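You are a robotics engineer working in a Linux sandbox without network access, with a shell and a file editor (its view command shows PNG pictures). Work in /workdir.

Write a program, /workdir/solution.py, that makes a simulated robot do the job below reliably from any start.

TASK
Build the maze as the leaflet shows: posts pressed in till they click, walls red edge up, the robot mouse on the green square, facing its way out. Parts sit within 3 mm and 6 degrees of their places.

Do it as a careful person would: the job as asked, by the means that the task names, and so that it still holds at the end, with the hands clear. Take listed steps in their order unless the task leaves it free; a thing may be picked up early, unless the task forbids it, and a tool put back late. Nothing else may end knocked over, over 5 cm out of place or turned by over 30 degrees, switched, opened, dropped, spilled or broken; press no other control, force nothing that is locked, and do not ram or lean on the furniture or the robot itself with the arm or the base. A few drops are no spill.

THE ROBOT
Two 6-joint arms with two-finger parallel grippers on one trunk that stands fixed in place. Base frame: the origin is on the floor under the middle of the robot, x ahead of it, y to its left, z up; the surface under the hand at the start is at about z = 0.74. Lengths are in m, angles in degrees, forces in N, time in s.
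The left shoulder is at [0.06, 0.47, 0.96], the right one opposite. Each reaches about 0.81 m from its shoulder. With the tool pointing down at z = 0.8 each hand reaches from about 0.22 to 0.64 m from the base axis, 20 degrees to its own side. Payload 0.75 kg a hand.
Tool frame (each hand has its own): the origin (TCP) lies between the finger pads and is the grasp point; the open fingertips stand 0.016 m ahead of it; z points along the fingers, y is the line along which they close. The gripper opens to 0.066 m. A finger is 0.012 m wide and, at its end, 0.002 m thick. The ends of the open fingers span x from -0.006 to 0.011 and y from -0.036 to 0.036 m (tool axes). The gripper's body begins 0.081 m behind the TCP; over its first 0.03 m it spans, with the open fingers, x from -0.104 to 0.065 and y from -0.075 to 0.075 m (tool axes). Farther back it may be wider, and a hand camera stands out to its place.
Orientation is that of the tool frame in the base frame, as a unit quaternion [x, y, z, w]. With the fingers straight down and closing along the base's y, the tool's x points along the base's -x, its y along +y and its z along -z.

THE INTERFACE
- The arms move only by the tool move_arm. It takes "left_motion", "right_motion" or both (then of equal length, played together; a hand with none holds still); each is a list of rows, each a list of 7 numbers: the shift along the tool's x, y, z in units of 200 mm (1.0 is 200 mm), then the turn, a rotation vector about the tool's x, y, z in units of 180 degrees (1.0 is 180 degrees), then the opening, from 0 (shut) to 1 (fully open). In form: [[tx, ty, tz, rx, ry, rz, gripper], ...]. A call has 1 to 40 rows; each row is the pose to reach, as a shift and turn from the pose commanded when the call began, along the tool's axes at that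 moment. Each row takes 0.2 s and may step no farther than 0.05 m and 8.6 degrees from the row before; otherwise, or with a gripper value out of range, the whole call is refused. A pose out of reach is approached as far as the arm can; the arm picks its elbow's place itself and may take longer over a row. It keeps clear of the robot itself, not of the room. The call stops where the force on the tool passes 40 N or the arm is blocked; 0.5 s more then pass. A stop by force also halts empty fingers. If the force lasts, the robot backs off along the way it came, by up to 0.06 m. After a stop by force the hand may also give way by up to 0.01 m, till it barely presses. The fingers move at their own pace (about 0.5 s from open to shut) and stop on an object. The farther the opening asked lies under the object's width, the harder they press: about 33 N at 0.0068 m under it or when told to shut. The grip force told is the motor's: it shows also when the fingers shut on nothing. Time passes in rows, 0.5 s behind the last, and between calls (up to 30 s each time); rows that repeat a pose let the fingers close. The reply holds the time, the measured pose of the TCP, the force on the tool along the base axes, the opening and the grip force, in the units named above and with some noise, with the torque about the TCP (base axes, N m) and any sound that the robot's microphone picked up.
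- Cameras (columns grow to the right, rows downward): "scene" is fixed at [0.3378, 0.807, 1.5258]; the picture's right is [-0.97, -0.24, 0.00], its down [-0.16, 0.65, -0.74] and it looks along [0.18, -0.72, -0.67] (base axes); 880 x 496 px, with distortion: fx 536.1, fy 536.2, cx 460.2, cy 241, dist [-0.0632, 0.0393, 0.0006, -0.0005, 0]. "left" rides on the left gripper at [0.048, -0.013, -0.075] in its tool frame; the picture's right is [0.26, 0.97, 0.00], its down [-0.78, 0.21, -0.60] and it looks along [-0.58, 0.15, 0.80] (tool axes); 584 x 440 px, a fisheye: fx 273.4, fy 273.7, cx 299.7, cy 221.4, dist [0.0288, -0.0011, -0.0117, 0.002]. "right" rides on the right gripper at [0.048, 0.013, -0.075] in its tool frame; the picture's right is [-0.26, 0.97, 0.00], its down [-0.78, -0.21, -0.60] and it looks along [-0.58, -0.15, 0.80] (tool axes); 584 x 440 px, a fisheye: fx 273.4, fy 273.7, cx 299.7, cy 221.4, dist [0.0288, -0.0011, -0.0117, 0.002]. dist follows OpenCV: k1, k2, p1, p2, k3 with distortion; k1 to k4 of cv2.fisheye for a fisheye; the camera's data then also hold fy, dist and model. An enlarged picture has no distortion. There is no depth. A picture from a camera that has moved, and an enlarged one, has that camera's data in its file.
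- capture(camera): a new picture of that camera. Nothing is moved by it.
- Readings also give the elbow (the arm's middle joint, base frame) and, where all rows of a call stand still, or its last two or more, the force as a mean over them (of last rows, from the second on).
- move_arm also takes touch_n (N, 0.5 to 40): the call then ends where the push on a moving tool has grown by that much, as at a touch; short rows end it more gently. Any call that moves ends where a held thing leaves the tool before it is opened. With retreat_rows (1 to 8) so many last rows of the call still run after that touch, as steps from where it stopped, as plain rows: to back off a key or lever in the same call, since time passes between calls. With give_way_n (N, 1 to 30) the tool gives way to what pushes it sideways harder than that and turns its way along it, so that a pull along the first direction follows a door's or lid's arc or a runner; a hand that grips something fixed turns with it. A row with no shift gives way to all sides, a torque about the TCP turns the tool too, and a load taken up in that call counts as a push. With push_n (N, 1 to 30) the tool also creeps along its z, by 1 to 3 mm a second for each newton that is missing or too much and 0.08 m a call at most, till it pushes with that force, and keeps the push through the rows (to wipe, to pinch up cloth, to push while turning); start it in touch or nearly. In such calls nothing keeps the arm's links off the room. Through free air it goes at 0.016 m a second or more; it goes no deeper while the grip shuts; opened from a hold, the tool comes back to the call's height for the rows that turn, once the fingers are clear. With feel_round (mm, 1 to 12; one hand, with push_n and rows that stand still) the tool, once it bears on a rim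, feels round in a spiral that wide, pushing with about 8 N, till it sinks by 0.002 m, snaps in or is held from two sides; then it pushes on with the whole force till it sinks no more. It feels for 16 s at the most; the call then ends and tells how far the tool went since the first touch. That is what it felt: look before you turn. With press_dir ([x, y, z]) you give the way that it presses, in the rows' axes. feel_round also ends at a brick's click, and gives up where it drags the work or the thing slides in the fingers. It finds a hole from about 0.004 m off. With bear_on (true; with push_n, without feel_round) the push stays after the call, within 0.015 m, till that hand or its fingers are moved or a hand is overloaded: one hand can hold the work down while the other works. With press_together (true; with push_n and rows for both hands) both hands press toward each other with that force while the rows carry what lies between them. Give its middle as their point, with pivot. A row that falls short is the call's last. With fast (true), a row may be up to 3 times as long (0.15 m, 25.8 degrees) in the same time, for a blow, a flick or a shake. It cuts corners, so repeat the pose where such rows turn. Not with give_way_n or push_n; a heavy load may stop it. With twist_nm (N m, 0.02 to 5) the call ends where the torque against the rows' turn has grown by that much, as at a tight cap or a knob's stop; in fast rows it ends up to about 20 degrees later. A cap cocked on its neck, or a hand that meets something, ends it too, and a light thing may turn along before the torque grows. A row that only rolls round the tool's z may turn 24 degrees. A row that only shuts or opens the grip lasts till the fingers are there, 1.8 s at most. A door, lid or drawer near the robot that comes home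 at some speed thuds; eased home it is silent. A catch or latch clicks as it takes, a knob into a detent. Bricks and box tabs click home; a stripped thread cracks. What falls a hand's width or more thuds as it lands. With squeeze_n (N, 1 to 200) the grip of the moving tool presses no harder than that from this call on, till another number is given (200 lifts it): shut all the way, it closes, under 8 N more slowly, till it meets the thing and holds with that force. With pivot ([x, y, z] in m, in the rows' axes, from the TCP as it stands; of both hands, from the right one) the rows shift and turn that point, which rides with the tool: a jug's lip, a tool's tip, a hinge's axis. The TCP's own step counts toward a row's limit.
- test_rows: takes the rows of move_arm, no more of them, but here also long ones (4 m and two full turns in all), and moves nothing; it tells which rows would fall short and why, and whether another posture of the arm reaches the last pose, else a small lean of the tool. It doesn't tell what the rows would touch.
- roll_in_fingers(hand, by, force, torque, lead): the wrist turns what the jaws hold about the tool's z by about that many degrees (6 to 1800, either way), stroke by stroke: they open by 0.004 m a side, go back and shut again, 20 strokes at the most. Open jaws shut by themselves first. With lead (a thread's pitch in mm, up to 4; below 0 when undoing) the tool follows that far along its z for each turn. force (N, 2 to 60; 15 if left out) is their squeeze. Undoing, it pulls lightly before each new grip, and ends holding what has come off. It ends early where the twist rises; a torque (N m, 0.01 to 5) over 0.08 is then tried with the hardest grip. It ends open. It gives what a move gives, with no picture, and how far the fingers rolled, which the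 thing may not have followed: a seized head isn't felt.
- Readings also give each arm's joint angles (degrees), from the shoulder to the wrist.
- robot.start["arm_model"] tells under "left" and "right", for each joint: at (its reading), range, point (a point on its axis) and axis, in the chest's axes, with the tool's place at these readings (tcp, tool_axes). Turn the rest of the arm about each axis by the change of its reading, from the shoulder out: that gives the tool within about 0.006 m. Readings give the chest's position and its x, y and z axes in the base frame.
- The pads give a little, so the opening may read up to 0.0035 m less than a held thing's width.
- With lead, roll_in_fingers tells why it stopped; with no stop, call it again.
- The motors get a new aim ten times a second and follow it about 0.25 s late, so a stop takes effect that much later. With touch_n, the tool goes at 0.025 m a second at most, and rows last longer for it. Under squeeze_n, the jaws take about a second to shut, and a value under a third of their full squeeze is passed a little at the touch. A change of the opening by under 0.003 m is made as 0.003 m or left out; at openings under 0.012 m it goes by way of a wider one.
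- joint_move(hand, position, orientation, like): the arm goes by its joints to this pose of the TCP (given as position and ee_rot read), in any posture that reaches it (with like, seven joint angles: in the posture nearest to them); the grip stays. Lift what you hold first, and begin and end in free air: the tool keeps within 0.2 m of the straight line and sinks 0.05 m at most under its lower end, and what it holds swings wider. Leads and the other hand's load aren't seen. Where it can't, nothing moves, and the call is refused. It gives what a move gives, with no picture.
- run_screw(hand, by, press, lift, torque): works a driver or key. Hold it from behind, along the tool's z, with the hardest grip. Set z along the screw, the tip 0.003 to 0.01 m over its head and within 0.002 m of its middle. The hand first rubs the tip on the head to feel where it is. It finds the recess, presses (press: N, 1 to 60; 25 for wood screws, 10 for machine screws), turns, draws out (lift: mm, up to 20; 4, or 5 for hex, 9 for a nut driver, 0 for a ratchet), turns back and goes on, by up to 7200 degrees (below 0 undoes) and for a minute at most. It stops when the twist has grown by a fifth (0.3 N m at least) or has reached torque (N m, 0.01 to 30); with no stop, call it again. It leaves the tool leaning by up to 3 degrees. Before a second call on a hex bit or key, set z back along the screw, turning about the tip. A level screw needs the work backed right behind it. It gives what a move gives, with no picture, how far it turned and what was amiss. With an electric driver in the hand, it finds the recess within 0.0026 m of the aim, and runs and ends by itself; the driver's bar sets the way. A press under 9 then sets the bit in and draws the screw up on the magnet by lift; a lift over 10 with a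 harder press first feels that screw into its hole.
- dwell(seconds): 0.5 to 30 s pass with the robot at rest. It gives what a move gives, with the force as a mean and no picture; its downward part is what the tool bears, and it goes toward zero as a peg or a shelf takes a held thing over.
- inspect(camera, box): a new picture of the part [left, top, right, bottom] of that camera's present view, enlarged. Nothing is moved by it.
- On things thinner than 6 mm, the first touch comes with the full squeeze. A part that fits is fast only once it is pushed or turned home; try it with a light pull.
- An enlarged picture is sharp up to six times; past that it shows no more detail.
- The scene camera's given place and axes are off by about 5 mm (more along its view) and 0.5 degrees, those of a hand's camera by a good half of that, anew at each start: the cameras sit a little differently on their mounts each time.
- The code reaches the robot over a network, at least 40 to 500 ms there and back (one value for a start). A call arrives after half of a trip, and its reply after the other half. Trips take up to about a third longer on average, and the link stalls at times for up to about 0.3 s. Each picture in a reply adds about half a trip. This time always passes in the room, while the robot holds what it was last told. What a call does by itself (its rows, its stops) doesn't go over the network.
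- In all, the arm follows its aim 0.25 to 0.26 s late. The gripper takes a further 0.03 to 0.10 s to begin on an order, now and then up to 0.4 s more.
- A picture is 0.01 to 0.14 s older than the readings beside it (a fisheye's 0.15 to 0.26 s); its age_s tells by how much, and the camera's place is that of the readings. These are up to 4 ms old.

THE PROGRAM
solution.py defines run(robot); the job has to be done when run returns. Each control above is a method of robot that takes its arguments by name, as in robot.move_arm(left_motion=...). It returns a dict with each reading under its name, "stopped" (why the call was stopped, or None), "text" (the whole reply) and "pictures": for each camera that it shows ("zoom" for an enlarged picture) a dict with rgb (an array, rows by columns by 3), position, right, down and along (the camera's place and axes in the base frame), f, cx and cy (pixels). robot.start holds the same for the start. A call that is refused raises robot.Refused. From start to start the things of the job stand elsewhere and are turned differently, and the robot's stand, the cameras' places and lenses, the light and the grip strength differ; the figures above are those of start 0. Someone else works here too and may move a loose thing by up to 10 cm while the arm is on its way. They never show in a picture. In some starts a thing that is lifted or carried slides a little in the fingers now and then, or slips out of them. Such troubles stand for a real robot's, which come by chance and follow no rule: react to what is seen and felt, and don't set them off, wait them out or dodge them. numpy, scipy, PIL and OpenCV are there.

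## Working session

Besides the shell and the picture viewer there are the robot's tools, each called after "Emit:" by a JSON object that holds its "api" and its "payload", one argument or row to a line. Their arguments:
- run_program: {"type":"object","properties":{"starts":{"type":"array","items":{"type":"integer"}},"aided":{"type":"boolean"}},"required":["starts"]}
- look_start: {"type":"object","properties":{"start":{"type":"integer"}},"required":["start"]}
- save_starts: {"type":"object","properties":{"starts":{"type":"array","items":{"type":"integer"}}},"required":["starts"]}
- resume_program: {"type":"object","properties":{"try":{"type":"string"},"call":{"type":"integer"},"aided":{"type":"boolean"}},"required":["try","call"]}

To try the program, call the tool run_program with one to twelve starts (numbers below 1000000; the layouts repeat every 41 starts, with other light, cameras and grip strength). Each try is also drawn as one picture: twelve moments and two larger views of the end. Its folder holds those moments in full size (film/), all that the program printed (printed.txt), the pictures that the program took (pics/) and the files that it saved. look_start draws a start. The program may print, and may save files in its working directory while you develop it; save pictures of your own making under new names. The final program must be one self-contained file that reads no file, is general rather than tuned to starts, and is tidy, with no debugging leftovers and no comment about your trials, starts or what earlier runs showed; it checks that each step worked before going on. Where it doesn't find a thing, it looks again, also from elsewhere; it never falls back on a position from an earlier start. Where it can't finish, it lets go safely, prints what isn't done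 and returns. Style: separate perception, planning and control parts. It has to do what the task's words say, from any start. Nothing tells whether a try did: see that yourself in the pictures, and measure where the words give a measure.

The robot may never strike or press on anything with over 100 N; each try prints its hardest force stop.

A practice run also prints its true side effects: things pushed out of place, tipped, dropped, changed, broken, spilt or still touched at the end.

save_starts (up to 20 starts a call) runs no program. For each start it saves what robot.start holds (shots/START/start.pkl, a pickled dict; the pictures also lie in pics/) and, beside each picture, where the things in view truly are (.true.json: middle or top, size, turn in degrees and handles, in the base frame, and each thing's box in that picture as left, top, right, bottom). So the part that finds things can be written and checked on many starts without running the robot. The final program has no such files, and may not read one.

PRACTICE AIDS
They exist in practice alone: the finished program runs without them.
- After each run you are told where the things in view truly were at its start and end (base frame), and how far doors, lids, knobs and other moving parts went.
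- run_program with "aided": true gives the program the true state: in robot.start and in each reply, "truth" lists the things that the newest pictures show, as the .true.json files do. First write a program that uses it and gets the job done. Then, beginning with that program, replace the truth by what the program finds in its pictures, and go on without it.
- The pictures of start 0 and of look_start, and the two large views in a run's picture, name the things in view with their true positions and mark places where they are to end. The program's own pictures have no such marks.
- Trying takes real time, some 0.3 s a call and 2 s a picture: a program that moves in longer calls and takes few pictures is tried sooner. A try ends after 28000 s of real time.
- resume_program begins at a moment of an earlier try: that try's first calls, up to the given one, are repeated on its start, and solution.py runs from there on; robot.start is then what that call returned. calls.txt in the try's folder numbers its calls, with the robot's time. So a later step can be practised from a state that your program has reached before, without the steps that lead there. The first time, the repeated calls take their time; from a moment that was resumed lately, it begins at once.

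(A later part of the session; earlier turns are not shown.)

```bash
cd /workdir; ls -R runs/003_start0; cat runs/003_start0/calls.txt
```

```text
runs/003_start0:
calls.txt
film
film.png
pics
printed.txt
solution.py

runs/003_start0/film:
00_0s.png
01_0s.png
02_0s.png
03_0s.png
04_0s.png
05_0s.png
06_1s.png
07_1s.png
08_1s.png
09_1s.png
10_1s.png
11_1s.png

runs/003_start0/pics:
000_left.json
000_left.png
000_right.json
000_right.png
000_scene.json
000_scene.png
001_zoom.json
001_zoom.png
002_zoom.json
002_zoom.png
003_zoom.json
003_zoom.png
004_zoom.json
004_zoom.png
005_zoom.json
005_zoom.png
006_zoom.json
006_zoom.png
1 0.1 s inspect
2 0.2 s inspect
3 0.3 s inspect
4 0.4 s inspect
5 0.5 s inspect
6 0.6 s inspect
```

View /workdir/runs/003_start0/film.png

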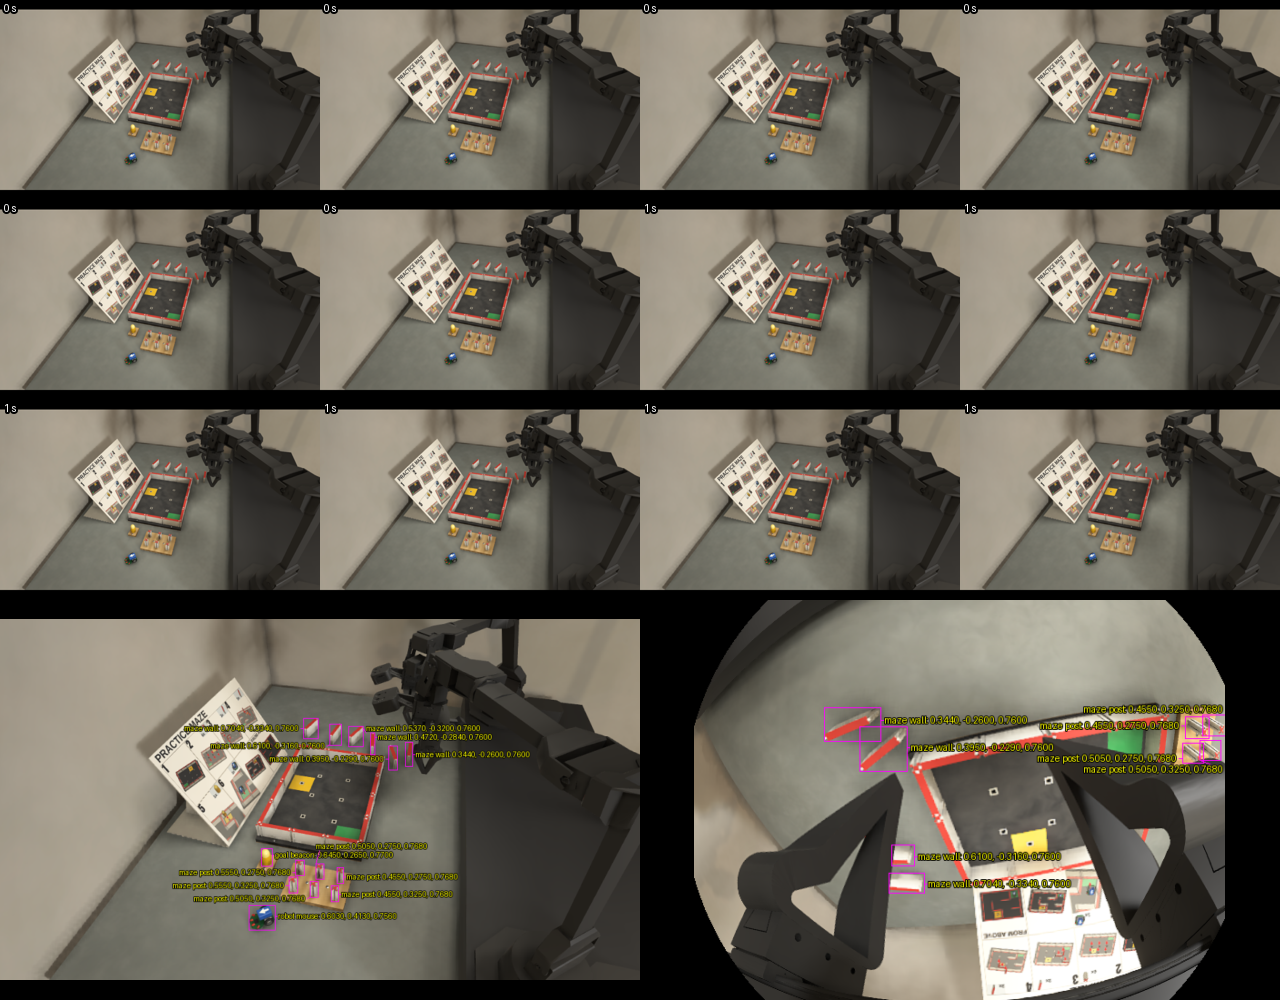

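View /workdir/runs/003_start0/pics/004_zoom.png

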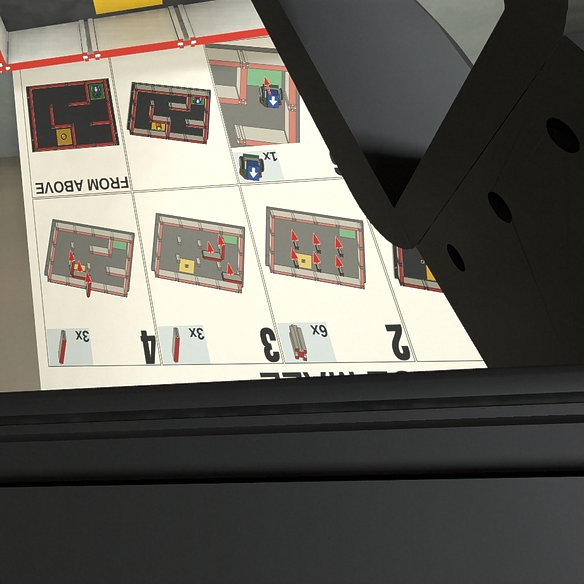

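View /workdir/runs/003_start0/pics/002_zoom.png

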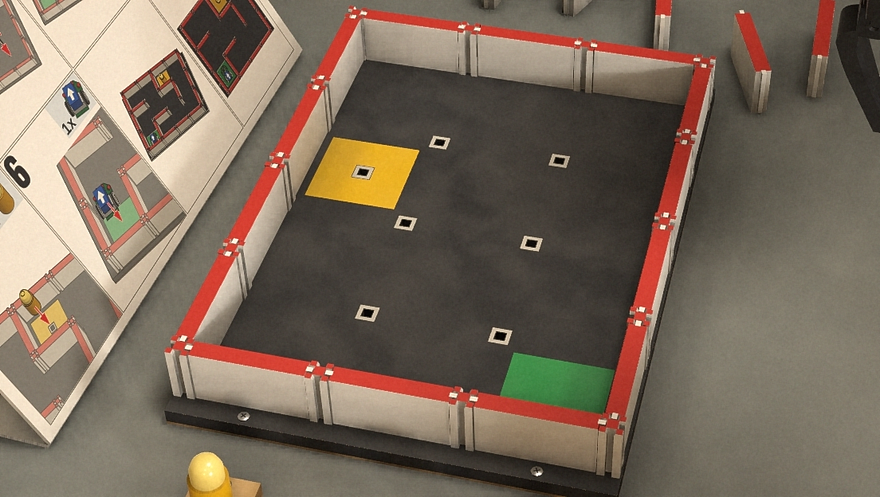

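View /workdir/runs/003_start0/pics/003_zoom.png

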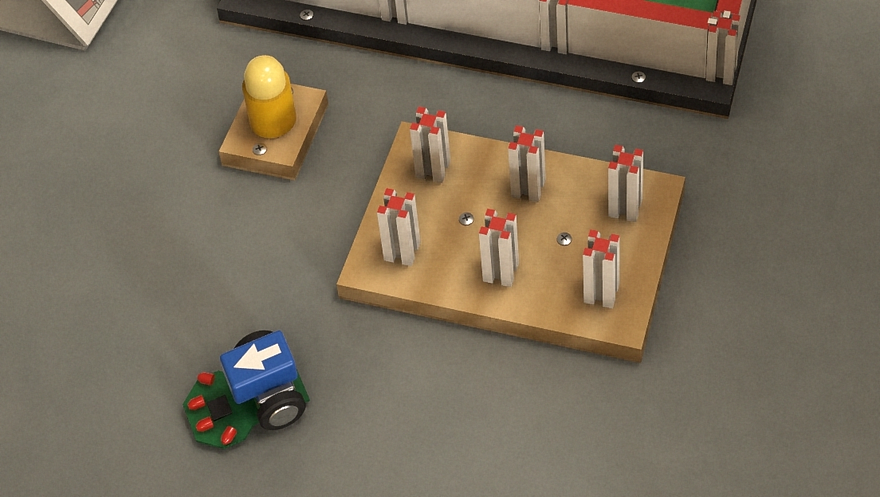

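View /workdir/runs/003_start0/pics/005_zoom.png

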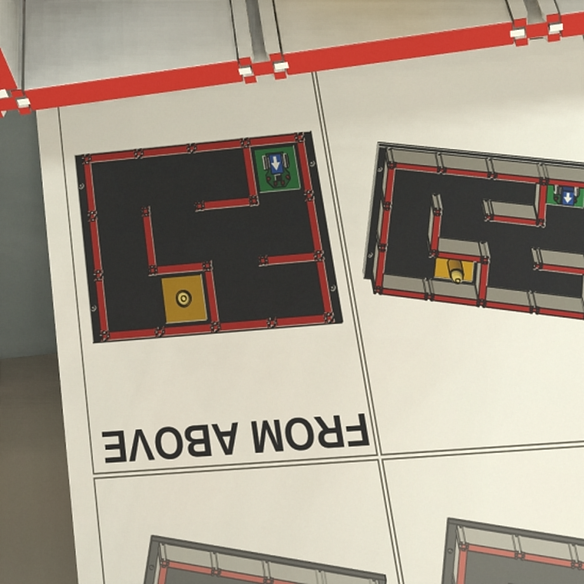

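```bash
cd /workdir; cat > solution.py <<'E'
import numpy as np, cv2, time
def proj(c,P):
    d=np.array(P)-c['position']
    x,y,z=d@c['right'],d@c['down'],d@c['along']
    return np.stack([c['cx']+c['f']*x/z,c['cy']+c['f']*y/z],-1)
def run(robot):
    c=robot.start['pictures']['scene']
    p=proj(c,[[0.72,0.2,0.74],[0.72,-0.2,0.74],[0.85,0.2,0.97],[0.85,-0.2,0.97]])
    box=[int(v) for v in [*p.min(0),*p.max(0)]]
    t=time.time()
    r=robot.inspect(camera='scene',box=box)
    print(time.time()-t)
    t=time.time()
    r=robot.move_arm(left_motion=[[0,0,-0.05,0,0,0,1]])
    print(time.time()-t, r['pictures'].keys(), r['text'])
E
```

```text
(no output)
```

Emit:
{"api": "run_program", "payload": {
  "starts": [1,2,5,6,7,8,11,12,15,16],
  "aided": true
}}

```text
start 1: the program ran to its end; ended at 1 s after 2 calls; force stops 0; side effects: none; picture: runs/004_start1/film.png
truly, at the start (base frame, m): maze wall middle [0.311, -0.216, 0.76], turned -91.0 degrees; maze wall middle [0.494, -0.297, 0.76], turned -106.0 degrees; maze wall middle [0.549, -0.317, 0.76], turned -94.0 degrees; maze wall middle [0.589, -0.314, 0.76], turned -80.0 degrees; maze wall middle [0.63, -0.269, 0.76], turned -91.0 degrees; maze wall middle [0.668, -0.339, 0.76], turned -79.0 degrees; goal beacon middle [0.645, 0.265, 0.77], turned 90.0 degrees; robot mouse middle [0.756, 0.328, 0.756], turned -78.0 degrees; maze post middle [0.455, 0.325, 0.768], turned -90.0 degrees; maze post middle [0.505, 0.325, 0.768], turned -90.0 degrees; maze post middle [0.555, 0.325, 0.768], turned -90.0 degrees; maze post middle [0.455, 0.275, 0.768], turned -90.0 degrees; maze post middle [0.505, 0.275, 0.768], turned -90.0 degrees; maze post middle [0.555, 0.275, 0.768], turned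 -90.0 degrees
truly, at the end (base frame, m): maze wall middle [0.311, -0.216, 0.76], turned -91.0 degrees; maze wall middle [0.494, -0.297, 0.76], turned -106.0 degrees; maze wall middle [0.549, -0.317, 0.76], turned -94.0 degrees; maze wall middle [0.589, -0.314, 0.76], turned -80.0 degrees; maze wall middle [0.63, -0.269, 0.76], turned -91.0 degrees; maze wall middle [0.668, -0.339, 0.76], turned -79.0 degrees; goal beacon middle [0.645, 0.265, 0.77], turned 90.0 degrees; robot mouse middle [0.756, 0.328, 0.756], turned -78.0 degrees; maze post middle [0.455, 0.325, 0.768], turned -90.0 degrees; maze post middle [0.505, 0.325, 0.768], turned -90.0 degrees; maze post middle [0.555, 0.325, 0.768], turned -90.0 degrees; maze post middle [0.455, 0.275, 0.768], turned -90.0 degrees; maze post middle [0.505, 0.275, 0.768], turned -90.0 degrees; maze post middle [0.555, 0.275, 0.768], turned -90.0 degrees
0.6812958717346191
0.48114919662475586 dict_keys([]) clock: 0.8
left_position: [0.3572, 0.2169, 0.9988]
left_ee_rot: [0.001, 1.0, 0.01, -0.01]
left_force: [-3.3, 3.5, -4.0]
left_wrist_torque: [-0.04, -0.05, -0.02]
left_grip_width: 0.066
left_finger_force: 0.1
left_joint angles: [40.4, 7.9, 0.0, 91.8, 0.0, 82.0, 40.2]
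left_elbow: [0.136, 0.4049, 1.249]
right_position: [0.2774, -0.0769, 1.049]
right_ee_rot: [-0.003, 1.0, -0.009, -0.007]
right_force: [0.8, 2.3, 0.6]
right_wrist_torque: [0.02, -0.07, -0.03]
right_grip_width: 0.066
right_finger_force: 0.0
right_joint angles: [60.9, 19.2, 0.0, 66.1, 0.3, 96.0, 60.5]
right_elbow: [0.135, -0.335, 1.2241]
left joints allow a turn about the tool's z of: [210.0, -130.0]
chest position: [-0.0, -0.0001, 0.9601]
chest axes: [[1.0, 0.0, 0.0], [0.0, 1.0, 0.0], [0.0, 0.0, 1.0]]

start 2: the program ran to its end; ended at 1 s after 2 calls; force stops 0; side effects: none; picture: runs/004_start2/film.png
truly, at the start (base frame, m): maze wall middle [0.354, -0.282, 0.76], turned -108.0 degrees; maze wall middle [0.367, -0.184, 0.76], turned -71.0 degrees; maze wall middle [0.541, -0.272, 0.76], turned -82.0 degrees; maze wall middle [0.598, -0.297, 0.76], turned -96.0 degrees; maze wall middle [0.649, -0.286, 0.76], turned -90.0 degrees; maze wall middle [0.686, -0.32, 0.76], turned -88.0 degrees; goal beacon middle [0.645, 0.265, 0.77], turned 90.0 degrees; robot mouse middle [0.743, 0.363, 0.756], turned -64.0 degrees; maze post middle [0.455, 0.325, 0.768], turned -90.0 degrees; maze post middle [0.505, 0.325, 0.768], turned -90.0 degrees; maze post middle [0.555, 0.325, 0.768], turned -90.0 degrees; maze post middle [0.455, 0.275, 0.768], turned -90.0 degrees; maze post middle [0.505, 0.275, 0.768], turned -90.0 degrees; maze post middle [0.555, 0.275, 0.768], turned -90.0 degrees
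truly, at the end (base frame, m): maze wall middle [0.354, -0.282, 0.76], turned -108.0 degrees; maze wall middle [0.367, -0.184, 0.76], turned -71.0 degrees; maze wall middle [0.541, -0.272, 0.76], turned -82.0 degrees; maze wall middle [0.598, -0.297, 0.76], turned -96.0 degrees; maze wall middle [0.649, -0.286, 0.76], turned -90.0 degrees; maze wall middle [0.686, -0.32, 0.76], turned -88.0 degrees; goal beacon middle [0.645, 0.265, 0.77], turned 90.0 degrees; robot mouse middle [0.743, 0.363, 0.756], turned -64.0 degrees; maze post middle [0.455, 0.325, 0.768], turned -90.0 degrees; maze post middle [0.505, 0.325, 0.768], turned -90.0 degrees; maze post middle [0.555, 0.325, 0.768], turned -90.0 degrees; maze post middle [0.455, 0.275, 0.768], turned -90.0 degrees; maze post middle [0.505, 0.275, 0.768], turned -90.0 degrees; maze post middle [0.555, 0.275, 0.768], turned -90.0 degrees
0.7095565795898438
0.5259480476379395 dict_keys([]) clock: 1.0
left_position: [0.3658, 0.2011, 1.0365]
left_ee_rot: [0.002, 1.0, 0.011, -0.013]
left_force: [-5.3, 3.4, -4.3]
left_wrist_torque: [-0.09, -0.02, -0.01]
left_grip_width: 0.0661
left_finger_force: 0.2
left_joint angles: [41.3, 10.7, 0.0, 80.8, 0.0, 90.5, 41.1]
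left_elbow: [0.1459, 0.395, 1.244]
right_position: [0.3955, -0.131, 0.9677]
right_ee_rot: [-0.002, 1.0, -0.008, -0.008]
right_force: [2.4, 1.8, 1.7]
right_wrist_torque: [-0.04, 0.05, -0.03]
right_grip_width: 0.0661
right_finger_force: 0.0
right_joint angles: [45.3, 25.7, 0.0, 71.4, 0.0, 84.2, 45.0]
right_elbow: [0.1891, -0.339, 1.204]
left joints allow a turn about the tool's z of: [210.0, -130.0]
chest position: [0.0, -0.0001, 0.9601]
chest axes: [[1.0, 0.0, 0.0], [0.0, 1.0, 0.0], [0.0, 0.0, 1.0]]

start 5: the program ran to its end; ended at 1 s after 2 calls; force stops 0; side effects: none; picture: runs/004_start5/film.png
truly, at the start (base frame, m): maze wall middle [0.34, -0.266, 0.76], turned -101.0 degrees; maze wall middle [0.452, -0.272, 0.76], turned -78.0 degrees; maze wall middle [0.544, -0.289, 0.76], turned -78.0 degrees; maze wall middle [0.493, -0.338, 0.76], turned -84.0 degrees; maze wall middle [0.601, -0.277, 0.76], turned -122.0 degrees; maze wall middle [0.754, -0.232, 0.76], turned -116.0 degrees; goal beacon middle [0.645, 0.265, 0.77], turned 90.0 degrees; robot mouse middle [0.635, 0.354, 0.756], turned -54.0 degrees; maze post middle [0.455, 0.325, 0.768], turned -90.0 degrees; maze post middle [0.505, 0.325, 0.768], turned -90.0 degrees; maze post middle [0.555, 0.325, 0.768], turned -90.0 degrees; maze post middle [0.455, 0.275, 0.768], turned -90.0 degrees; maze post middle [0.505, 0.275, 0.768], turned -90.0 degrees; maze post middle [0.555, 0.275, 0.768], turned -90.0 degrees
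truly, at the end (base frame, m): maze wall middle [0.34, -0.266, 0.76], turned -101.0 degrees; maze wall middle [0.452, -0.272, 0.76], turned -78.0 degrees; maze wall middle [0.544, -0.289, 0.76], turned -78.0 degrees; maze wall middle [0.493, -0.338, 0.76], turned -84.0 degrees; maze wall middle [0.601, -0.277, 0.76], turned -122.0 degrees; maze wall middle [0.754, -0.232, 0.76], turned -116.0 degrees; goal beacon middle [0.645, 0.265, 0.77], turned 90.0 degrees; robot mouse middle [0.635, 0.354, 0.756], turned -54.0 degrees; maze post middle [0.455, 0.325, 0.768], turned -90.0 degrees; maze post middle [0.505, 0.325, 0.768], turned -90.0 degrees; maze post middle [0.555, 0.325, 0.768], turned -90.0 degrees; maze post middle [0.455, 0.275, 0.768], turned -90.0 degrees; maze post middle [0.505, 0.275, 0.768], turned -90.0 degrees; maze post middle [0.555, 0.275, 0.768], turned -90.0 degrees
0.6693127155303955
0.5212116241455078 dict_keys([]) clock: 1.0
left_position: [0.3025, 0.1847, 1.0992]
left_ee_rot: [0.0, 1.0, 0.009, -0.006]
left_force: [-5.9, 6.8, -6.0]
left_wrist_torque: [-0.09, 0.0, -0.01]
left_grip_width: 0.066
left_finger_force: 0.0
left_joint angles: [49.6, 4.3, 0.0, 77.2, 0.0, 99.7, 49.6]
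left_elbow: [0.1131, 0.4081, 1.255]
right_position: [0.2753, -0.0867, 1.0734]
right_ee_rot: [-0.002, 1.0, -0.01, -0.006]
right_force: [0.6, 0.7, 1.5]
right_wrist_torque: [-0.07, -0.03, -0.06]
right_grip_width: 0.066
right_finger_force: 0.0
right_joint angles: [60.7, 17.7, 0.0, 63.6, 0.1, 100.0, 60.4]
right_elbow: [0.1319, -0.341, 1.228]
left joints allow a turn about the tool's z of: [220.0, -120.0]
chest position: [-0.0, -0.0001, 0.9599]
chest axes: [[1.0, 0.0, 0.0], [0.0, 1.0, 0.0], [0.0, 0.0, 1.0]]

start 6: the program ran to its end; ended at 2 s after 2 calls; force stops 0; side effects: none; picture: runs/004_start6/film.png
truly, at the start (base frame, m): maze wall middle [0.354, -0.186, 0.76], turned -112.0 degrees; maze wall middle [0.443, -0.275, 0.76], turned -69.0 degrees; maze wall middle [0.51, -0.263, 0.76], turned -61.0 degrees; maze wall middle [0.57, -0.292, 0.76], turned -80.0 degrees; maze wall middle [0.731, -0.244, 0.76], turned -120.0 degrees; maze wall middle [0.69, -0.343, 0.76], turned -71.0 degrees; goal beacon middle [0.645, 0.265, 0.77], turned 90.0 degrees; robot mouse middle [0.644, 0.385, 0.756], turned -103.0 degrees; maze post middle [0.455, 0.325, 0.768], turned -90.0 degrees; maze post middle [0.505, 0.325, 0.768], turned -90.0 degrees; maze post middle [0.555, 0.325, 0.768], turned -90.0 degrees; maze post middle [0.455, 0.275, 0.768], turned -90.0 degrees; maze post middle [0.505, 0.275, 0.768], turned -90.0 degrees; maze post middle [0.555, 0.275, 0.768], turned -90.0 degrees
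truly, at the end (base frame, m): maze wall middle [0.354, -0.186, 0.76], turned -112.0 degrees; maze wall middle [0.443, -0.275, 0.76], turned -69.0 degrees; maze wall middle [0.51, -0.263, 0.76], turned -61.0 degrees; maze wall middle [0.57, -0.292, 0.76], turned -80.0 degrees; maze wall middle [0.731, -0.244, 0.76], turned -120.0 degrees; maze wall middle [0.69, -0.343, 0.76], turned -71.0 degrees; goal beacon middle [0.645, 0.265, 0.77], turned 90.0 degrees; robot mouse middle [0.644, 0.385, 0.756], turned -103.0 degrees; maze post middle [0.455, 0.325, 0.768], turned -90.0 degrees; maze post middle [0.505, 0.325, 0.768], turned -90.0 degrees; maze post middle [0.555, 0.325, 0.768], turned -90.0 degrees; maze post middle [0.455, 0.275, 0.768], turned -90.0 degrees; maze post middle [0.505, 0.275, 0.768], turned -90.0 degrees; maze post middle [0.555, 0.275, 0.768], turned -90.0 degrees
0.7695279121398926
0.6823585033416748 dict_keys([]) clock: 1.5
left_position: [0.3865, 0.2748, 1.0376]
left_ee_rot: [0.001, 1.0, 0.007, -0.013]
left_force: [-5.4, 3.3, -3.6]
left_wrist_torque: [-0.11, -0.1, 0.0]
left_grip_width: 0.0659
left_finger_force: 0.1
left_joint angles: [30.8, 5.2, 0.0, 87.9, 0.1, 88.6, 30.6]
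left_elbow: [0.1341, 0.4259, 1.253]
right_position: [0.3323, -0.1171, 1.0217]
right_ee_rot: [-0.002, 1.0, -0.005, -0.005]
right_force: [3.0, 5.2, 2.2]
right_wrist_torque: [-0.09, 0.06, 0.01]
right_grip_width: 0.0659
right_finger_force: 0.0
right_joint angles: [52.3, 17.9, 0.0, 73.2, 0.1, 89.7, 52.0]
right_elbow: [0.151, -0.352, 1.227]
left joints allow a turn about the tool's z of: [200.0, -140.0]
chest position: [-0.0, 0.0002, 0.96]
chest axes: [[1.0, 0.0, 0.0], [0.0, 1.0, 0.0], [0.0, 0.0, 1.0]]

start 7: the program ran to its end; ended at 1 s after 2 calls; force stops 0; side effects: none; picture: runs/004_start7/film.png
truly, at the start (base frame, m): maze wall middle [0.337, -0.291, 0.76], turned -88.0 degrees; maze wall middle [0.407, -0.26, 0.76], turned -99.0 degrees; maze wall middle [0.524, -0.338, 0.76], turned -69.0 degrees; maze wall middle [0.579, -0.342, 0.76], turned -106.0 degrees; maze wall middle [0.647, -0.278, 0.76], turned -94.0 degrees; maze wall middle [0.685, -0.262, 0.76], turned -83.0 degrees; goal beacon middle [0.645, 0.265, 0.77], turned 90.0 degrees; robot mouse middle [0.731, 0.247, 0.756], turned -38.0 degrees; maze post middle [0.455, 0.325, 0.768], turned -90.0 degrees; maze post middle [0.505, 0.325, 0.768], turned -90.0 degrees; maze post middle [0.555, 0.325, 0.768], turned -90.0 degrees; maze post middle [0.455, 0.275, 0.768], turned -90.0 degrees; maze post middle [0.505, 0.275, 0.768], turned -90.0 degrees; maze post middle [0.555, 0.275, 0.768], turned -90.0 degrees
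truly, at the end (base frame, m): maze wall middle [0.337, -0.291, 0.76], turned -88.0 degrees; maze wall middle [0.407, -0.26, 0.76], turned -99.0 degrees; maze wall middle [0.524, -0.338, 0.76], turned -69.0 degrees; maze wall middle [0.579, -0.342, 0.76], turned -106.0 degrees; maze wall middle [0.647, -0.278, 0.76], turned -94.0 degrees; maze wall middle [0.685, -0.262, 0.76], turned -83.0 degrees; goal beacon middle [0.645, 0.265, 0.77], turned 90.0 degrees; robot mouse middle [0.731, 0.247, 0.756], turned -38.0 degrees; maze post middle [0.455, 0.325, 0.768], turned -90.0 degrees; maze post middle [0.505, 0.325, 0.768], turned -90.0 degrees; maze post middle [0.555, 0.325, 0.768], turned -90.0 degrees; maze post middle [0.455, 0.275, 0.768], turned -90.0 degrees; maze post middle [0.505, 0.275, 0.768], turned -90.0 degrees; maze post middle [0.555, 0.275, 0.768], turned -90.0 degrees
0.6771023273468018
0.6621270179748535 dict_keys([]) clock: 1.1
left_position: [0.3157, 0.16, 1.0653]
left_ee_rot: [0.001, 1.0, 0.011, -0.009]
left_force: [-4.9, 5.7, -4.4]
left_wrist_torque: [-0.02, -0.15, -0.03]
left_grip_width: 0.0659
left_finger_force: 0.0
left_joint angles: [50.5, 9.4, 0.0, 77.0, 0.0, 95.2, 50.4]
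left_elbow: [0.1289, 0.3869, 1.246]
right_position: [0.2639, -0.1179, 1.0714]
right_ee_rot: [-0.003, 1.0, -0.01, -0.006]
right_force: [-0.4, -2.2, -1.1]
right_wrist_torque: [0.12, -0.02, 0.02]
right_grip_width: 0.0659
right_finger_force: 0.0
right_joint angles: [59.9, 10.4, 0.0, 74.6, 0.1, 96.4, 59.6]
right_elbow: [0.1161, -0.3729, 1.2437]
left joints allow a turn about the tool's z of: [220.0, -120.0]
chest position: [-0.0001, 0.0001, 0.9601]
chest axes: [[1.0, 0.0, 0.0], [0.0, 1.0, 0.0], [0.0, 0.0, 1.0]]

start 8: the program ran to its end; ended at 2 s after 2 calls; force stops 0; side effects: none; picture: runs/004_start8/film.png
truly, at the start (base frame, m): maze wall middle [0.365, -0.281, 0.76], turned -92.0 degrees; maze wall middle [0.46, -0.328, 0.76], turned -78.0 degrees; maze wall middle [0.513, -0.263, 0.76], turned -87.0 degrees; maze wall middle [0.578, -0.29, 0.76], turned -84.0 degrees; maze wall middle [0.631, -0.293, 0.76], turned -89.0 degrees; maze wall middle [0.687, -0.301, 0.76], turned -97.0 degrees; goal beacon middle [0.645, 0.265, 0.77], turned 90.0 degrees; robot mouse middle [0.749, 0.308, 0.756], turned -46.0 degrees; maze post middle [0.455, 0.325, 0.768], turned -90.0 degrees; maze post middle [0.505, 0.325, 0.768], turned -90.0 degrees; maze post middle [0.555, 0.325, 0.768], turned -90.0 degrees; maze post middle [0.455, 0.275, 0.768], turned -90.0 degrees; maze post middle [0.505, 0.275, 0.768], turned -90.0 degrees; maze post middle [0.555, 0.275, 0.768], turned -90.0 degrees
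truly, at the end (base frame, m): maze wall middle [0.365, -0.281, 0.76], turned -92.0 degrees; maze wall middle [0.46, -0.328, 0.76], turned -78.0 degrees; maze wall middle [0.513, -0.263, 0.76], turned -87.0 degrees; maze wall middle [0.578, -0.29, 0.76], turned -84.0 degrees; maze wall middle [0.631, -0.293, 0.76], turned -89.0 degrees; maze wall middle [0.687, -0.301, 0.76], turned -97.0 degrees; goal beacon middle [0.645, 0.265, 0.77], turned 90.0 degrees; robot mouse middle [0.749, 0.308, 0.756], turned -46.0 degrees; maze post middle [0.455, 0.325, 0.768], turned -90.0 degrees; maze post middle [0.505, 0.325, 0.768], turned -90.0 degrees; maze post middle [0.555, 0.325, 0.768], turned -90.0 degrees; maze post middle [0.455, 0.275, 0.768], turned -90.0 degrees; maze post middle [0.505, 0.275, 0.768], turned -90.0 degrees; maze post middle [0.555, 0.275, 0.768], turned -90.0 degrees
0.8460338115692139
0.7245340347290039 dict_keys([]) clock: 1.4
left_position: [0.3507, 0.2276, 1.0535]
left_ee_rot: [0.001, 1.0, 0.01, -0.01]
left_force: [-3.2, 2.6, -3.7]
left_wrist_torque: [-0.1, -0.02, -0.06]
left_grip_width: 0.0659
left_finger_force: 0.1
left_joint angles: [39.8, 4.7, 0.0, 85.5, 0.0, 91.4, 39.6]
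left_elbow: [0.1241, 0.4159, 1.2541]
right_position: [0.2667, -0.1128, 1.0816]
right_ee_rot: [-0.002, 1.0, -0.01, -0.005]
right_force: [-1.5, -1.4, -0.4]
right_wrist_torque: [0.14, -0.02, 0.02]
right_grip_width: 0.0659
right_finger_force: 0.1
right_joint angles: [59.9, 11.8, 0.0, 70.5, 0.0, 99.0, 59.6]
right_elbow: [0.1199, -0.366, 1.2409]
left joints allow a turn about the tool's z of: [210.0, -130.0]
chest position: [0.0, 0.0001, 0.9598]
chest axes: [[1.0, 0.0, 0.0], [0.0, 1.0, 0.0], [0.0, 0.0, 1.0]]

start 11: the program ran to its end; ended at 1 s after 2 calls; force stops 0; side effects: none; picture: runs/004_start11/film.png
truly, at the start (base frame, m): maze wall middle [0.353, -0.238, 0.76], turned -60.0 degrees; maze wall middle [0.452, -0.314, 0.76], turned -94.0 degrees; maze wall middle [0.521, -0.262, 0.76], turned -121.0 degrees; maze wall middle [0.581, -0.28, 0.76], turned -73.0 degrees; maze wall middle [0.647, -0.333, 0.76], turned -84.0 degrees; maze wall middle [0.684, -0.272, 0.76], turned -95.0 degrees; goal beacon middle [0.645, 0.265, 0.77], turned 90.0 degrees; robot mouse middle [0.606, 0.406, 0.756], turned -98.0 degrees; maze post middle [0.455, 0.325, 0.768], turned -90.0 degrees; maze post middle [0.505, 0.325, 0.768], turned -90.0 degrees; maze post middle [0.555, 0.325, 0.768], turned -90.0 degrees; maze post middle [0.455, 0.275, 0.768], turned -90.0 degrees; maze post middle [0.505, 0.275, 0.768], turned -90.0 degrees; maze post middle [0.555, 0.275, 0.768], turned -90.0 degrees
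truly, at the end (base frame, m): maze wall middle [0.353, -0.238, 0.76], turned -60.0 degrees; maze wall middle [0.452, -0.314, 0.76], turned -94.0 degrees; maze wall middle [0.521, -0.262, 0.76], turned -121.0 degrees; maze wall middle [0.581, -0.28, 0.76], turned -73.0 degrees; maze wall middle [0.647, -0.333, 0.76], turned -84.0 degrees; maze wall middle [0.684, -0.272, 0.76], turned -95.0 degrees; goal beacon middle [0.645, 0.265, 0.77], turned 90.0 degrees; robot mouse middle [0.606, 0.406, 0.756], turned -98.0 degrees; maze post middle [0.455, 0.325, 0.768], turned -90.0 degrees; maze post middle [0.505, 0.325, 0.768], turned -90.0 degrees; maze post middle [0.555, 0.325, 0.768], turned -90.0 degrees; maze post middle [0.455, 0.275, 0.768], turned -90.0 degrees; maze post middle [0.505, 0.275, 0.768], turned -90.0 degrees; maze post middle [0.555, 0.275, 0.768], turned -90.0 degrees
0.6551337242126465
0.5138275623321533 dict_keys([]) clock: 1.1
left_position: [0.3573, 0.2154, 1.0571]
left_ee_rot: [0.001, 1.0, 0.009, -0.012]
left_force: [-3.9, 2.6, -4.2]
left_wrist_torque: [0.02, -0.1, 0.06]
left_grip_width: 0.066
left_finger_force: 0.1
left_joint angles: [40.5, 7.3, 0.0, 81.4, 0.2, 93.0, 40.3]
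left_elbow: [0.1339, 0.407, 1.25]
right_position: [0.3906, -0.1443, 0.9674]
right_ee_rot: [-0.003, 1.0, -0.007, -0.008]
right_force: [2.1, 3.2, 1.1]
right_wrist_torque: [-0.09, 0.08, 0.0]
right_grip_width: 0.066
right_finger_force: 0.1
right_joint angles: [44.6, 23.0, 0.0, 75.8, 0.1, 82.5, 44.2]
right_elbow: [0.183, -0.3489, 1.2131]
left joints allow a turn about the tool's z of: [210.0, -130.0]
chest position: [0.0, 0.0001, 0.9601]
chest axes: [[1.0, 0.0, 0.0], [0.0, 1.0, 0.0], [0.0, 0.0, 1.0]]

start 12: the program ran to its end; ended at 1 s after 2 calls; force stops 0; side effects: none; picture: runs/004_start12/film.png
truly, at the start (base frame, m): maze wall middle [0.423, -0.308, 0.76], turned -58.0 degrees; maze wall middle [0.481, -0.28, 0.76], turned -82.0 degrees; maze wall middle [0.538, -0.308, 0.76], turned -85.0 degrees; maze wall middle [0.581, -0.272, 0.76], turned -86.0 degrees; maze wall middle [0.629, -0.285, 0.76], turned -109.0 degrees; maze wall middle [0.689, -0.317, 0.76], turned -90.0 degrees; goal beacon middle [0.645, 0.265, 0.77], turned 90.0 degrees; robot mouse middle [0.765, 0.298, 0.756], turned -63.0 degrees; maze post middle [0.455, 0.325, 0.768], turned -90.0 degrees; maze post middle [0.505, 0.325, 0.768], turned -90.0 degrees; maze post middle [0.555, 0.325, 0.768], turned -90.0 degrees; maze post middle [0.455, 0.275, 0.768], turned -90.0 degrees; maze post middle [0.505, 0.275, 0.768], turned -90.0 degrees; maze post middle [0.555, 0.275, 0.768], turned -90.0 degrees
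truly, at the end (base frame, m): maze wall middle [0.423, -0.308, 0.76], turned -58.0 degrees; maze wall middle [0.481, -0.28, 0.76], turned -82.0 degrees; maze wall middle [0.538, -0.308, 0.76], turned -85.0 degrees; maze wall middle [0.581, -0.272, 0.76], turned -86.0 degrees; maze wall middle [0.629, -0.285, 0.76], turned -109.0 degrees; maze wall middle [0.689, -0.317, 0.76], turned -90.0 degrees; goal beacon middle [0.645, 0.265, 0.77], turned 90.0 degrees; robot mouse middle [0.765, 0.298, 0.756], turned -63.0 degrees; maze post middle [0.455, 0.325, 0.768], turned -90.0 degrees; maze post middle [0.505, 0.325, 0.768], turned -90.0 degrees; maze post middle [0.555, 0.325, 0.768], turned -90.0 degrees; maze post middle [0.455, 0.275, 0.768], turned -90.0 degrees; maze post middle [0.505, 0.275, 0.768], turned -90.0 degrees; maze post middle [0.555, 0.275, 0.768], turned -90.0 degrees
0.8404741287231445
0.4791426658630371 dict_keys([]) clock: 0.9
left_position: [0.3097, 0.1721, 1.0946]
left_ee_rot: [0.001, 1.0, 0.01, -0.007]
left_force: [-4.9, 5.8, -6.0]
left_wrist_torque: [-0.1, -0.02, -0.02]
left_grip_width: 0.0661
left_finger_force: 0.0
left_joint angles: [50.1, 7.2, 0.0, 74.3, -0.1, 99.8, 49.9]
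left_elbow: [0.1221, 0.3961, 1.2502]
right_position: [0.3833, -0.1612, 0.9682]
right_ee_rot: [-0.002, 1.0, -0.005, -0.009]
right_force: [2.8, 2.5, 2.2]
right_wrist_torque: [-0.09, 0.02, 0.03]
right_grip_width: 0.0661
right_finger_force: 0.1
right_joint angles: [43.6, 19.5, 0.0, 81.1, 0.3, 80.6, 43.3]
right_elbow: [0.1729, -0.362, 1.223]
left joints allow a turn about the tool's z of: [220.0, -120.0]
chest position: [-0.0, 0.0001, 0.9599]
chest axes: [[1.0, 0.0, 0.0], [0.0, 1.0, 0.0], [0.0, 0.0, 1.0]]

start 15: the program ran to its end; ended at 1 s after 2 calls; force stops 0; side effects: none; picture: runs/004_start15/film.png
truly, at the start (base frame, m): maze wall middle [0.344, -0.178, 0.76], turned -68.0 degrees; maze wall middle [0.421, -0.316, 0.76], turned -83.0 degrees; maze wall middle [0.495, -0.331, 0.76], turned -109.0 degrees; maze wall middle [0.588, -0.346, 0.76], turned -99.0 degrees; maze wall middle [0.637, -0.306, 0.76], turned -86.0 degrees; maze wall middle [0.719, -0.321, 0.76], turned -86.0 degrees; goal beacon middle [0.645, 0.265, 0.77], turned 90.0 degrees; robot mouse middle [0.768, 0.273, 0.756], turned -62.0 degrees; maze post middle [0.455, 0.325, 0.768], turned -90.0 degrees; maze post middle [0.505, 0.325, 0.768], turned -90.0 degrees; maze post middle [0.555, 0.325, 0.768], turned -90.0 degrees; maze post middle [0.455, 0.275, 0.768], turned -90.0 degrees; maze post middle [0.505, 0.275, 0.768], turned -90.0 degrees; maze post middle [0.555, 0.275, 0.768], turned -90.0 degrees
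truly, at the end (base frame, m): maze wall middle [0.344, -0.178, 0.76], turned -68.0 degrees; maze wall middle [0.421, -0.316, 0.76], turned -83.0 degrees; maze wall middle [0.495, -0.331, 0.76], turned -109.0 degrees; maze wall middle [0.588, -0.346, 0.76], turned -99.0 degrees; maze wall middle [0.637, -0.306, 0.76], turned -86.0 degrees; maze wall middle [0.719, -0.321, 0.76], turned -86.0 degrees; goal beacon middle [0.645, 0.265, 0.77], turned 90.0 degrees; robot mouse middle [0.768, 0.273, 0.756], turned -62.0 degrees; maze post middle [0.455, 0.325, 0.768], turned -90.0 degrees; maze post middle [0.505, 0.325, 0.768], turned -90.0 degrees; maze post middle [0.555, 0.325, 0.768], turned -90.0 degrees; maze post middle [0.455, 0.275, 0.768], turned -90.0 degrees; maze post middle [0.505, 0.275, 0.768], turned -90.0 degrees; maze post middle [0.555, 0.275, 0.768], turned -90.0 degrees
0.7120187282562256
0.4799995422363281 dict_keys([]) clock: 0.9
left_position: [0.3101, 0.1696, 1.0868]
left_ee_rot: [0.002, 1.0, 0.01, -0.01]
left_force: [-6.0, 6.5, -6.0]
left_wrist_torque: [-0.02, -0.11, 0.07]
left_grip_width: 0.066
left_finger_force: 0.2
left_joint angles: [50.2, 7.6, 0.0, 75.4, 0.2, 98.7, 49.9]
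left_elbow: [0.123, 0.3942, 1.2497]
right_position: [0.3296, -0.126, 0.9916]
right_ee_rot: [-0.003, 1.0, -0.007, -0.005]
right_force: [2.0, 1.2, 0.8]
right_wrist_torque: [-0.1, 0.11, 0.04]
right_grip_width: 0.066
right_finger_force: 0.1
right_joint angles: [51.9, 16.7, 0.0, 80.7, 0.0, 83.6, 51.5]
right_elbow: [0.1481, -0.3571, 1.2298]
left joints allow a turn about the tool's z of: [220.0, -120.0]
chest position: [0.0, 0.0001, 0.96]
chest axes: [[1.0, 0.0, 0.0], [0.0, 1.0, 0.0], [0.0, 0.0, 1.0]]

start 16: the program ran to its end; ended at 1 s after 2 calls; force stops 0; side effects: none; picture: runs/004_start16/film.png
truly, at the start (base frame, m): maze wall middle [0.37, -0.181, 0.76], turned -77.0 degrees; maze wall middle [0.476, -0.264, 0.76], turned -76.0 degrees; maze wall middle [0.537, -0.285, 0.76], turned -100.0 degrees; maze wall middle [0.594, -0.27, 0.76], turned -97.0 degrees; maze wall middle [0.634, -0.26, 0.76], turned -86.0 degrees; maze wall middle [0.725, -0.281, 0.76], turned -94.0 degrees; goal beacon middle [0.645, 0.265, 0.77], turned 90.0 degrees; robot mouse middle [0.767, 0.357, 0.756], turned -95.0 degrees; maze post middle [0.455, 0.325, 0.768], turned -90.0 degrees; maze post middle [0.505, 0.325, 0.768], turned -90.0 degrees; maze post middle [0.555, 0.325, 0.768], turned -90.0 degrees; maze post middle [0.455, 0.275, 0.768], turned -90.0 degrees; maze post middle [0.505, 0.275, 0.768], turned -90.0 degrees; maze post middle [0.555, 0.275, 0.768], turned -90.0 degrees
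truly, at the end (base frame, m): maze wall middle [0.37, -0.181, 0.76], turned -77.0 degrees; maze wall middle [0.476, -0.264, 0.76], turned -76.0 degrees; maze wall middle [0.537, -0.285, 0.76], turned -100.0 degrees; maze wall middle [0.594, -0.27, 0.76], turned -97.0 degrees; maze wall middle [0.634, -0.26, 0.76], turned -86.0 degrees; maze wall middle [0.725, -0.281, 0.76], turned -94.0 degrees; goal beacon middle [0.645, 0.265, 0.77], turned 90.0 degrees; robot mouse middle [0.767, 0.357, 0.756], turned -95.0 degrees; maze post middle [0.455, 0.325, 0.768], turned -90.0 degrees; maze post middle [0.505, 0.325, 0.768], turned -90.0 degrees; maze post middle [0.555, 0.325, 0.768], turned -90.0 degrees; maze post middle [0.455, 0.275, 0.768], turned -90.0 degrees; maze post middle [0.505, 0.275, 0.768], turned -90.0 degrees; maze post middle [0.555, 0.275, 0.768], turned -90.0 degrees
0.674532413482666
0.5362951755523682 dict_keys([]) clock: 1.3
left_position: [0.3385, 0.245, 1.0374]
left_ee_rot: [0.002, 1.0, 0.009, -0.011]
left_force: [-2.4, 1.7, -3.7]
left_wrist_torque: [-0.12, -0.03, -0.02]
left_grip_width: 0.0661
left_finger_force: 0.1
left_joint angles: [39.0, 0.9, 0.0, 93.2, 0.0, 87.5, 38.7]
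left_elbow: [0.11, 0.4288, 1.259]
right_position: [0.2759, -0.0837, 1.0492]
right_ee_rot: [-0.002, 1.0, -0.01, -0.005]
right_force: [-0.5, -2.3, -1.3]
right_wrist_torque: [0.1, -0.03, 0.02]
right_grip_width: 0.0661
right_finger_force: 0.0
right_joint angles: [60.8, 17.7, 0.0, 68.2, 0.0, 95.4, 60.5]
right_elbow: [0.132, -0.3411, 1.2279]
left joints allow a turn about the tool's z of: [210.0, -130.0]
chest position: [-0.0, 0.0, 0.96]
chest axes: [[1.0, 0.0, 0.0], [0.0, 1.0, 0.0], [0.0, 0.0, 1.0]]
```

```bash
cd /workdir; ls runs; ls runs/*start1/pics
```

```text
002_start1
003_start0
004_start1
004_start11
004_start12
004_start15
004_start16
004_start2
004_start5
004_start6
004_start7
004_start8
runs/002_start1/pics:
000_left.json
000_left.png
000_right.json
000_right.png
000_scene.json
000_scene.png

runs/004_start1/pics:
000_left.json
000_left.png
000_right.json
000_right.png
000_scene.json
000_scene.png
001_zoom.json
001_zoom.png
```

```bash
cd /workdir; cat > dev/leaf.py <<'E'
import cv2,numpy as np,json,glob
def proj(c,P):
    d=np.array(P)-np.array(c['position'])
    x,y,z=d@c['right'],d@c['down'],d@c['along']
    return np.stack([c['cx']+c['f']*x/z,c['cy']+c['f']*y/z],-1)
out=[]
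for s in [1,2,5,6,7,8,11,12,15,16]:
    im=cv2.imread(f'runs/004_start{s}/pics/001_zoom.png'); c=json.load(open(f'runs/004_start{s}/pics/001_zoom.json'))
    P=[[0.86,0.22,0.98],[0.86,-0.22,0.98],[0.71,-0.22,0.73],[0.71,0.22,0.73]]
    H=cv2.getPerspectiveTransform(np.float32(proj(c,P)),np.float32([[0,0],[620,0],[620,420],[0,420]]))
    out.append(cv2.warpPerspective(im,H,(620,420)))
cv2.imwrite('pics/leaf.png',np.vstack([np.hstack(out[j:j+3]) for j in (0,3,6)]))
E
python3 dev/leaf.py
```

```text
(no output)
```

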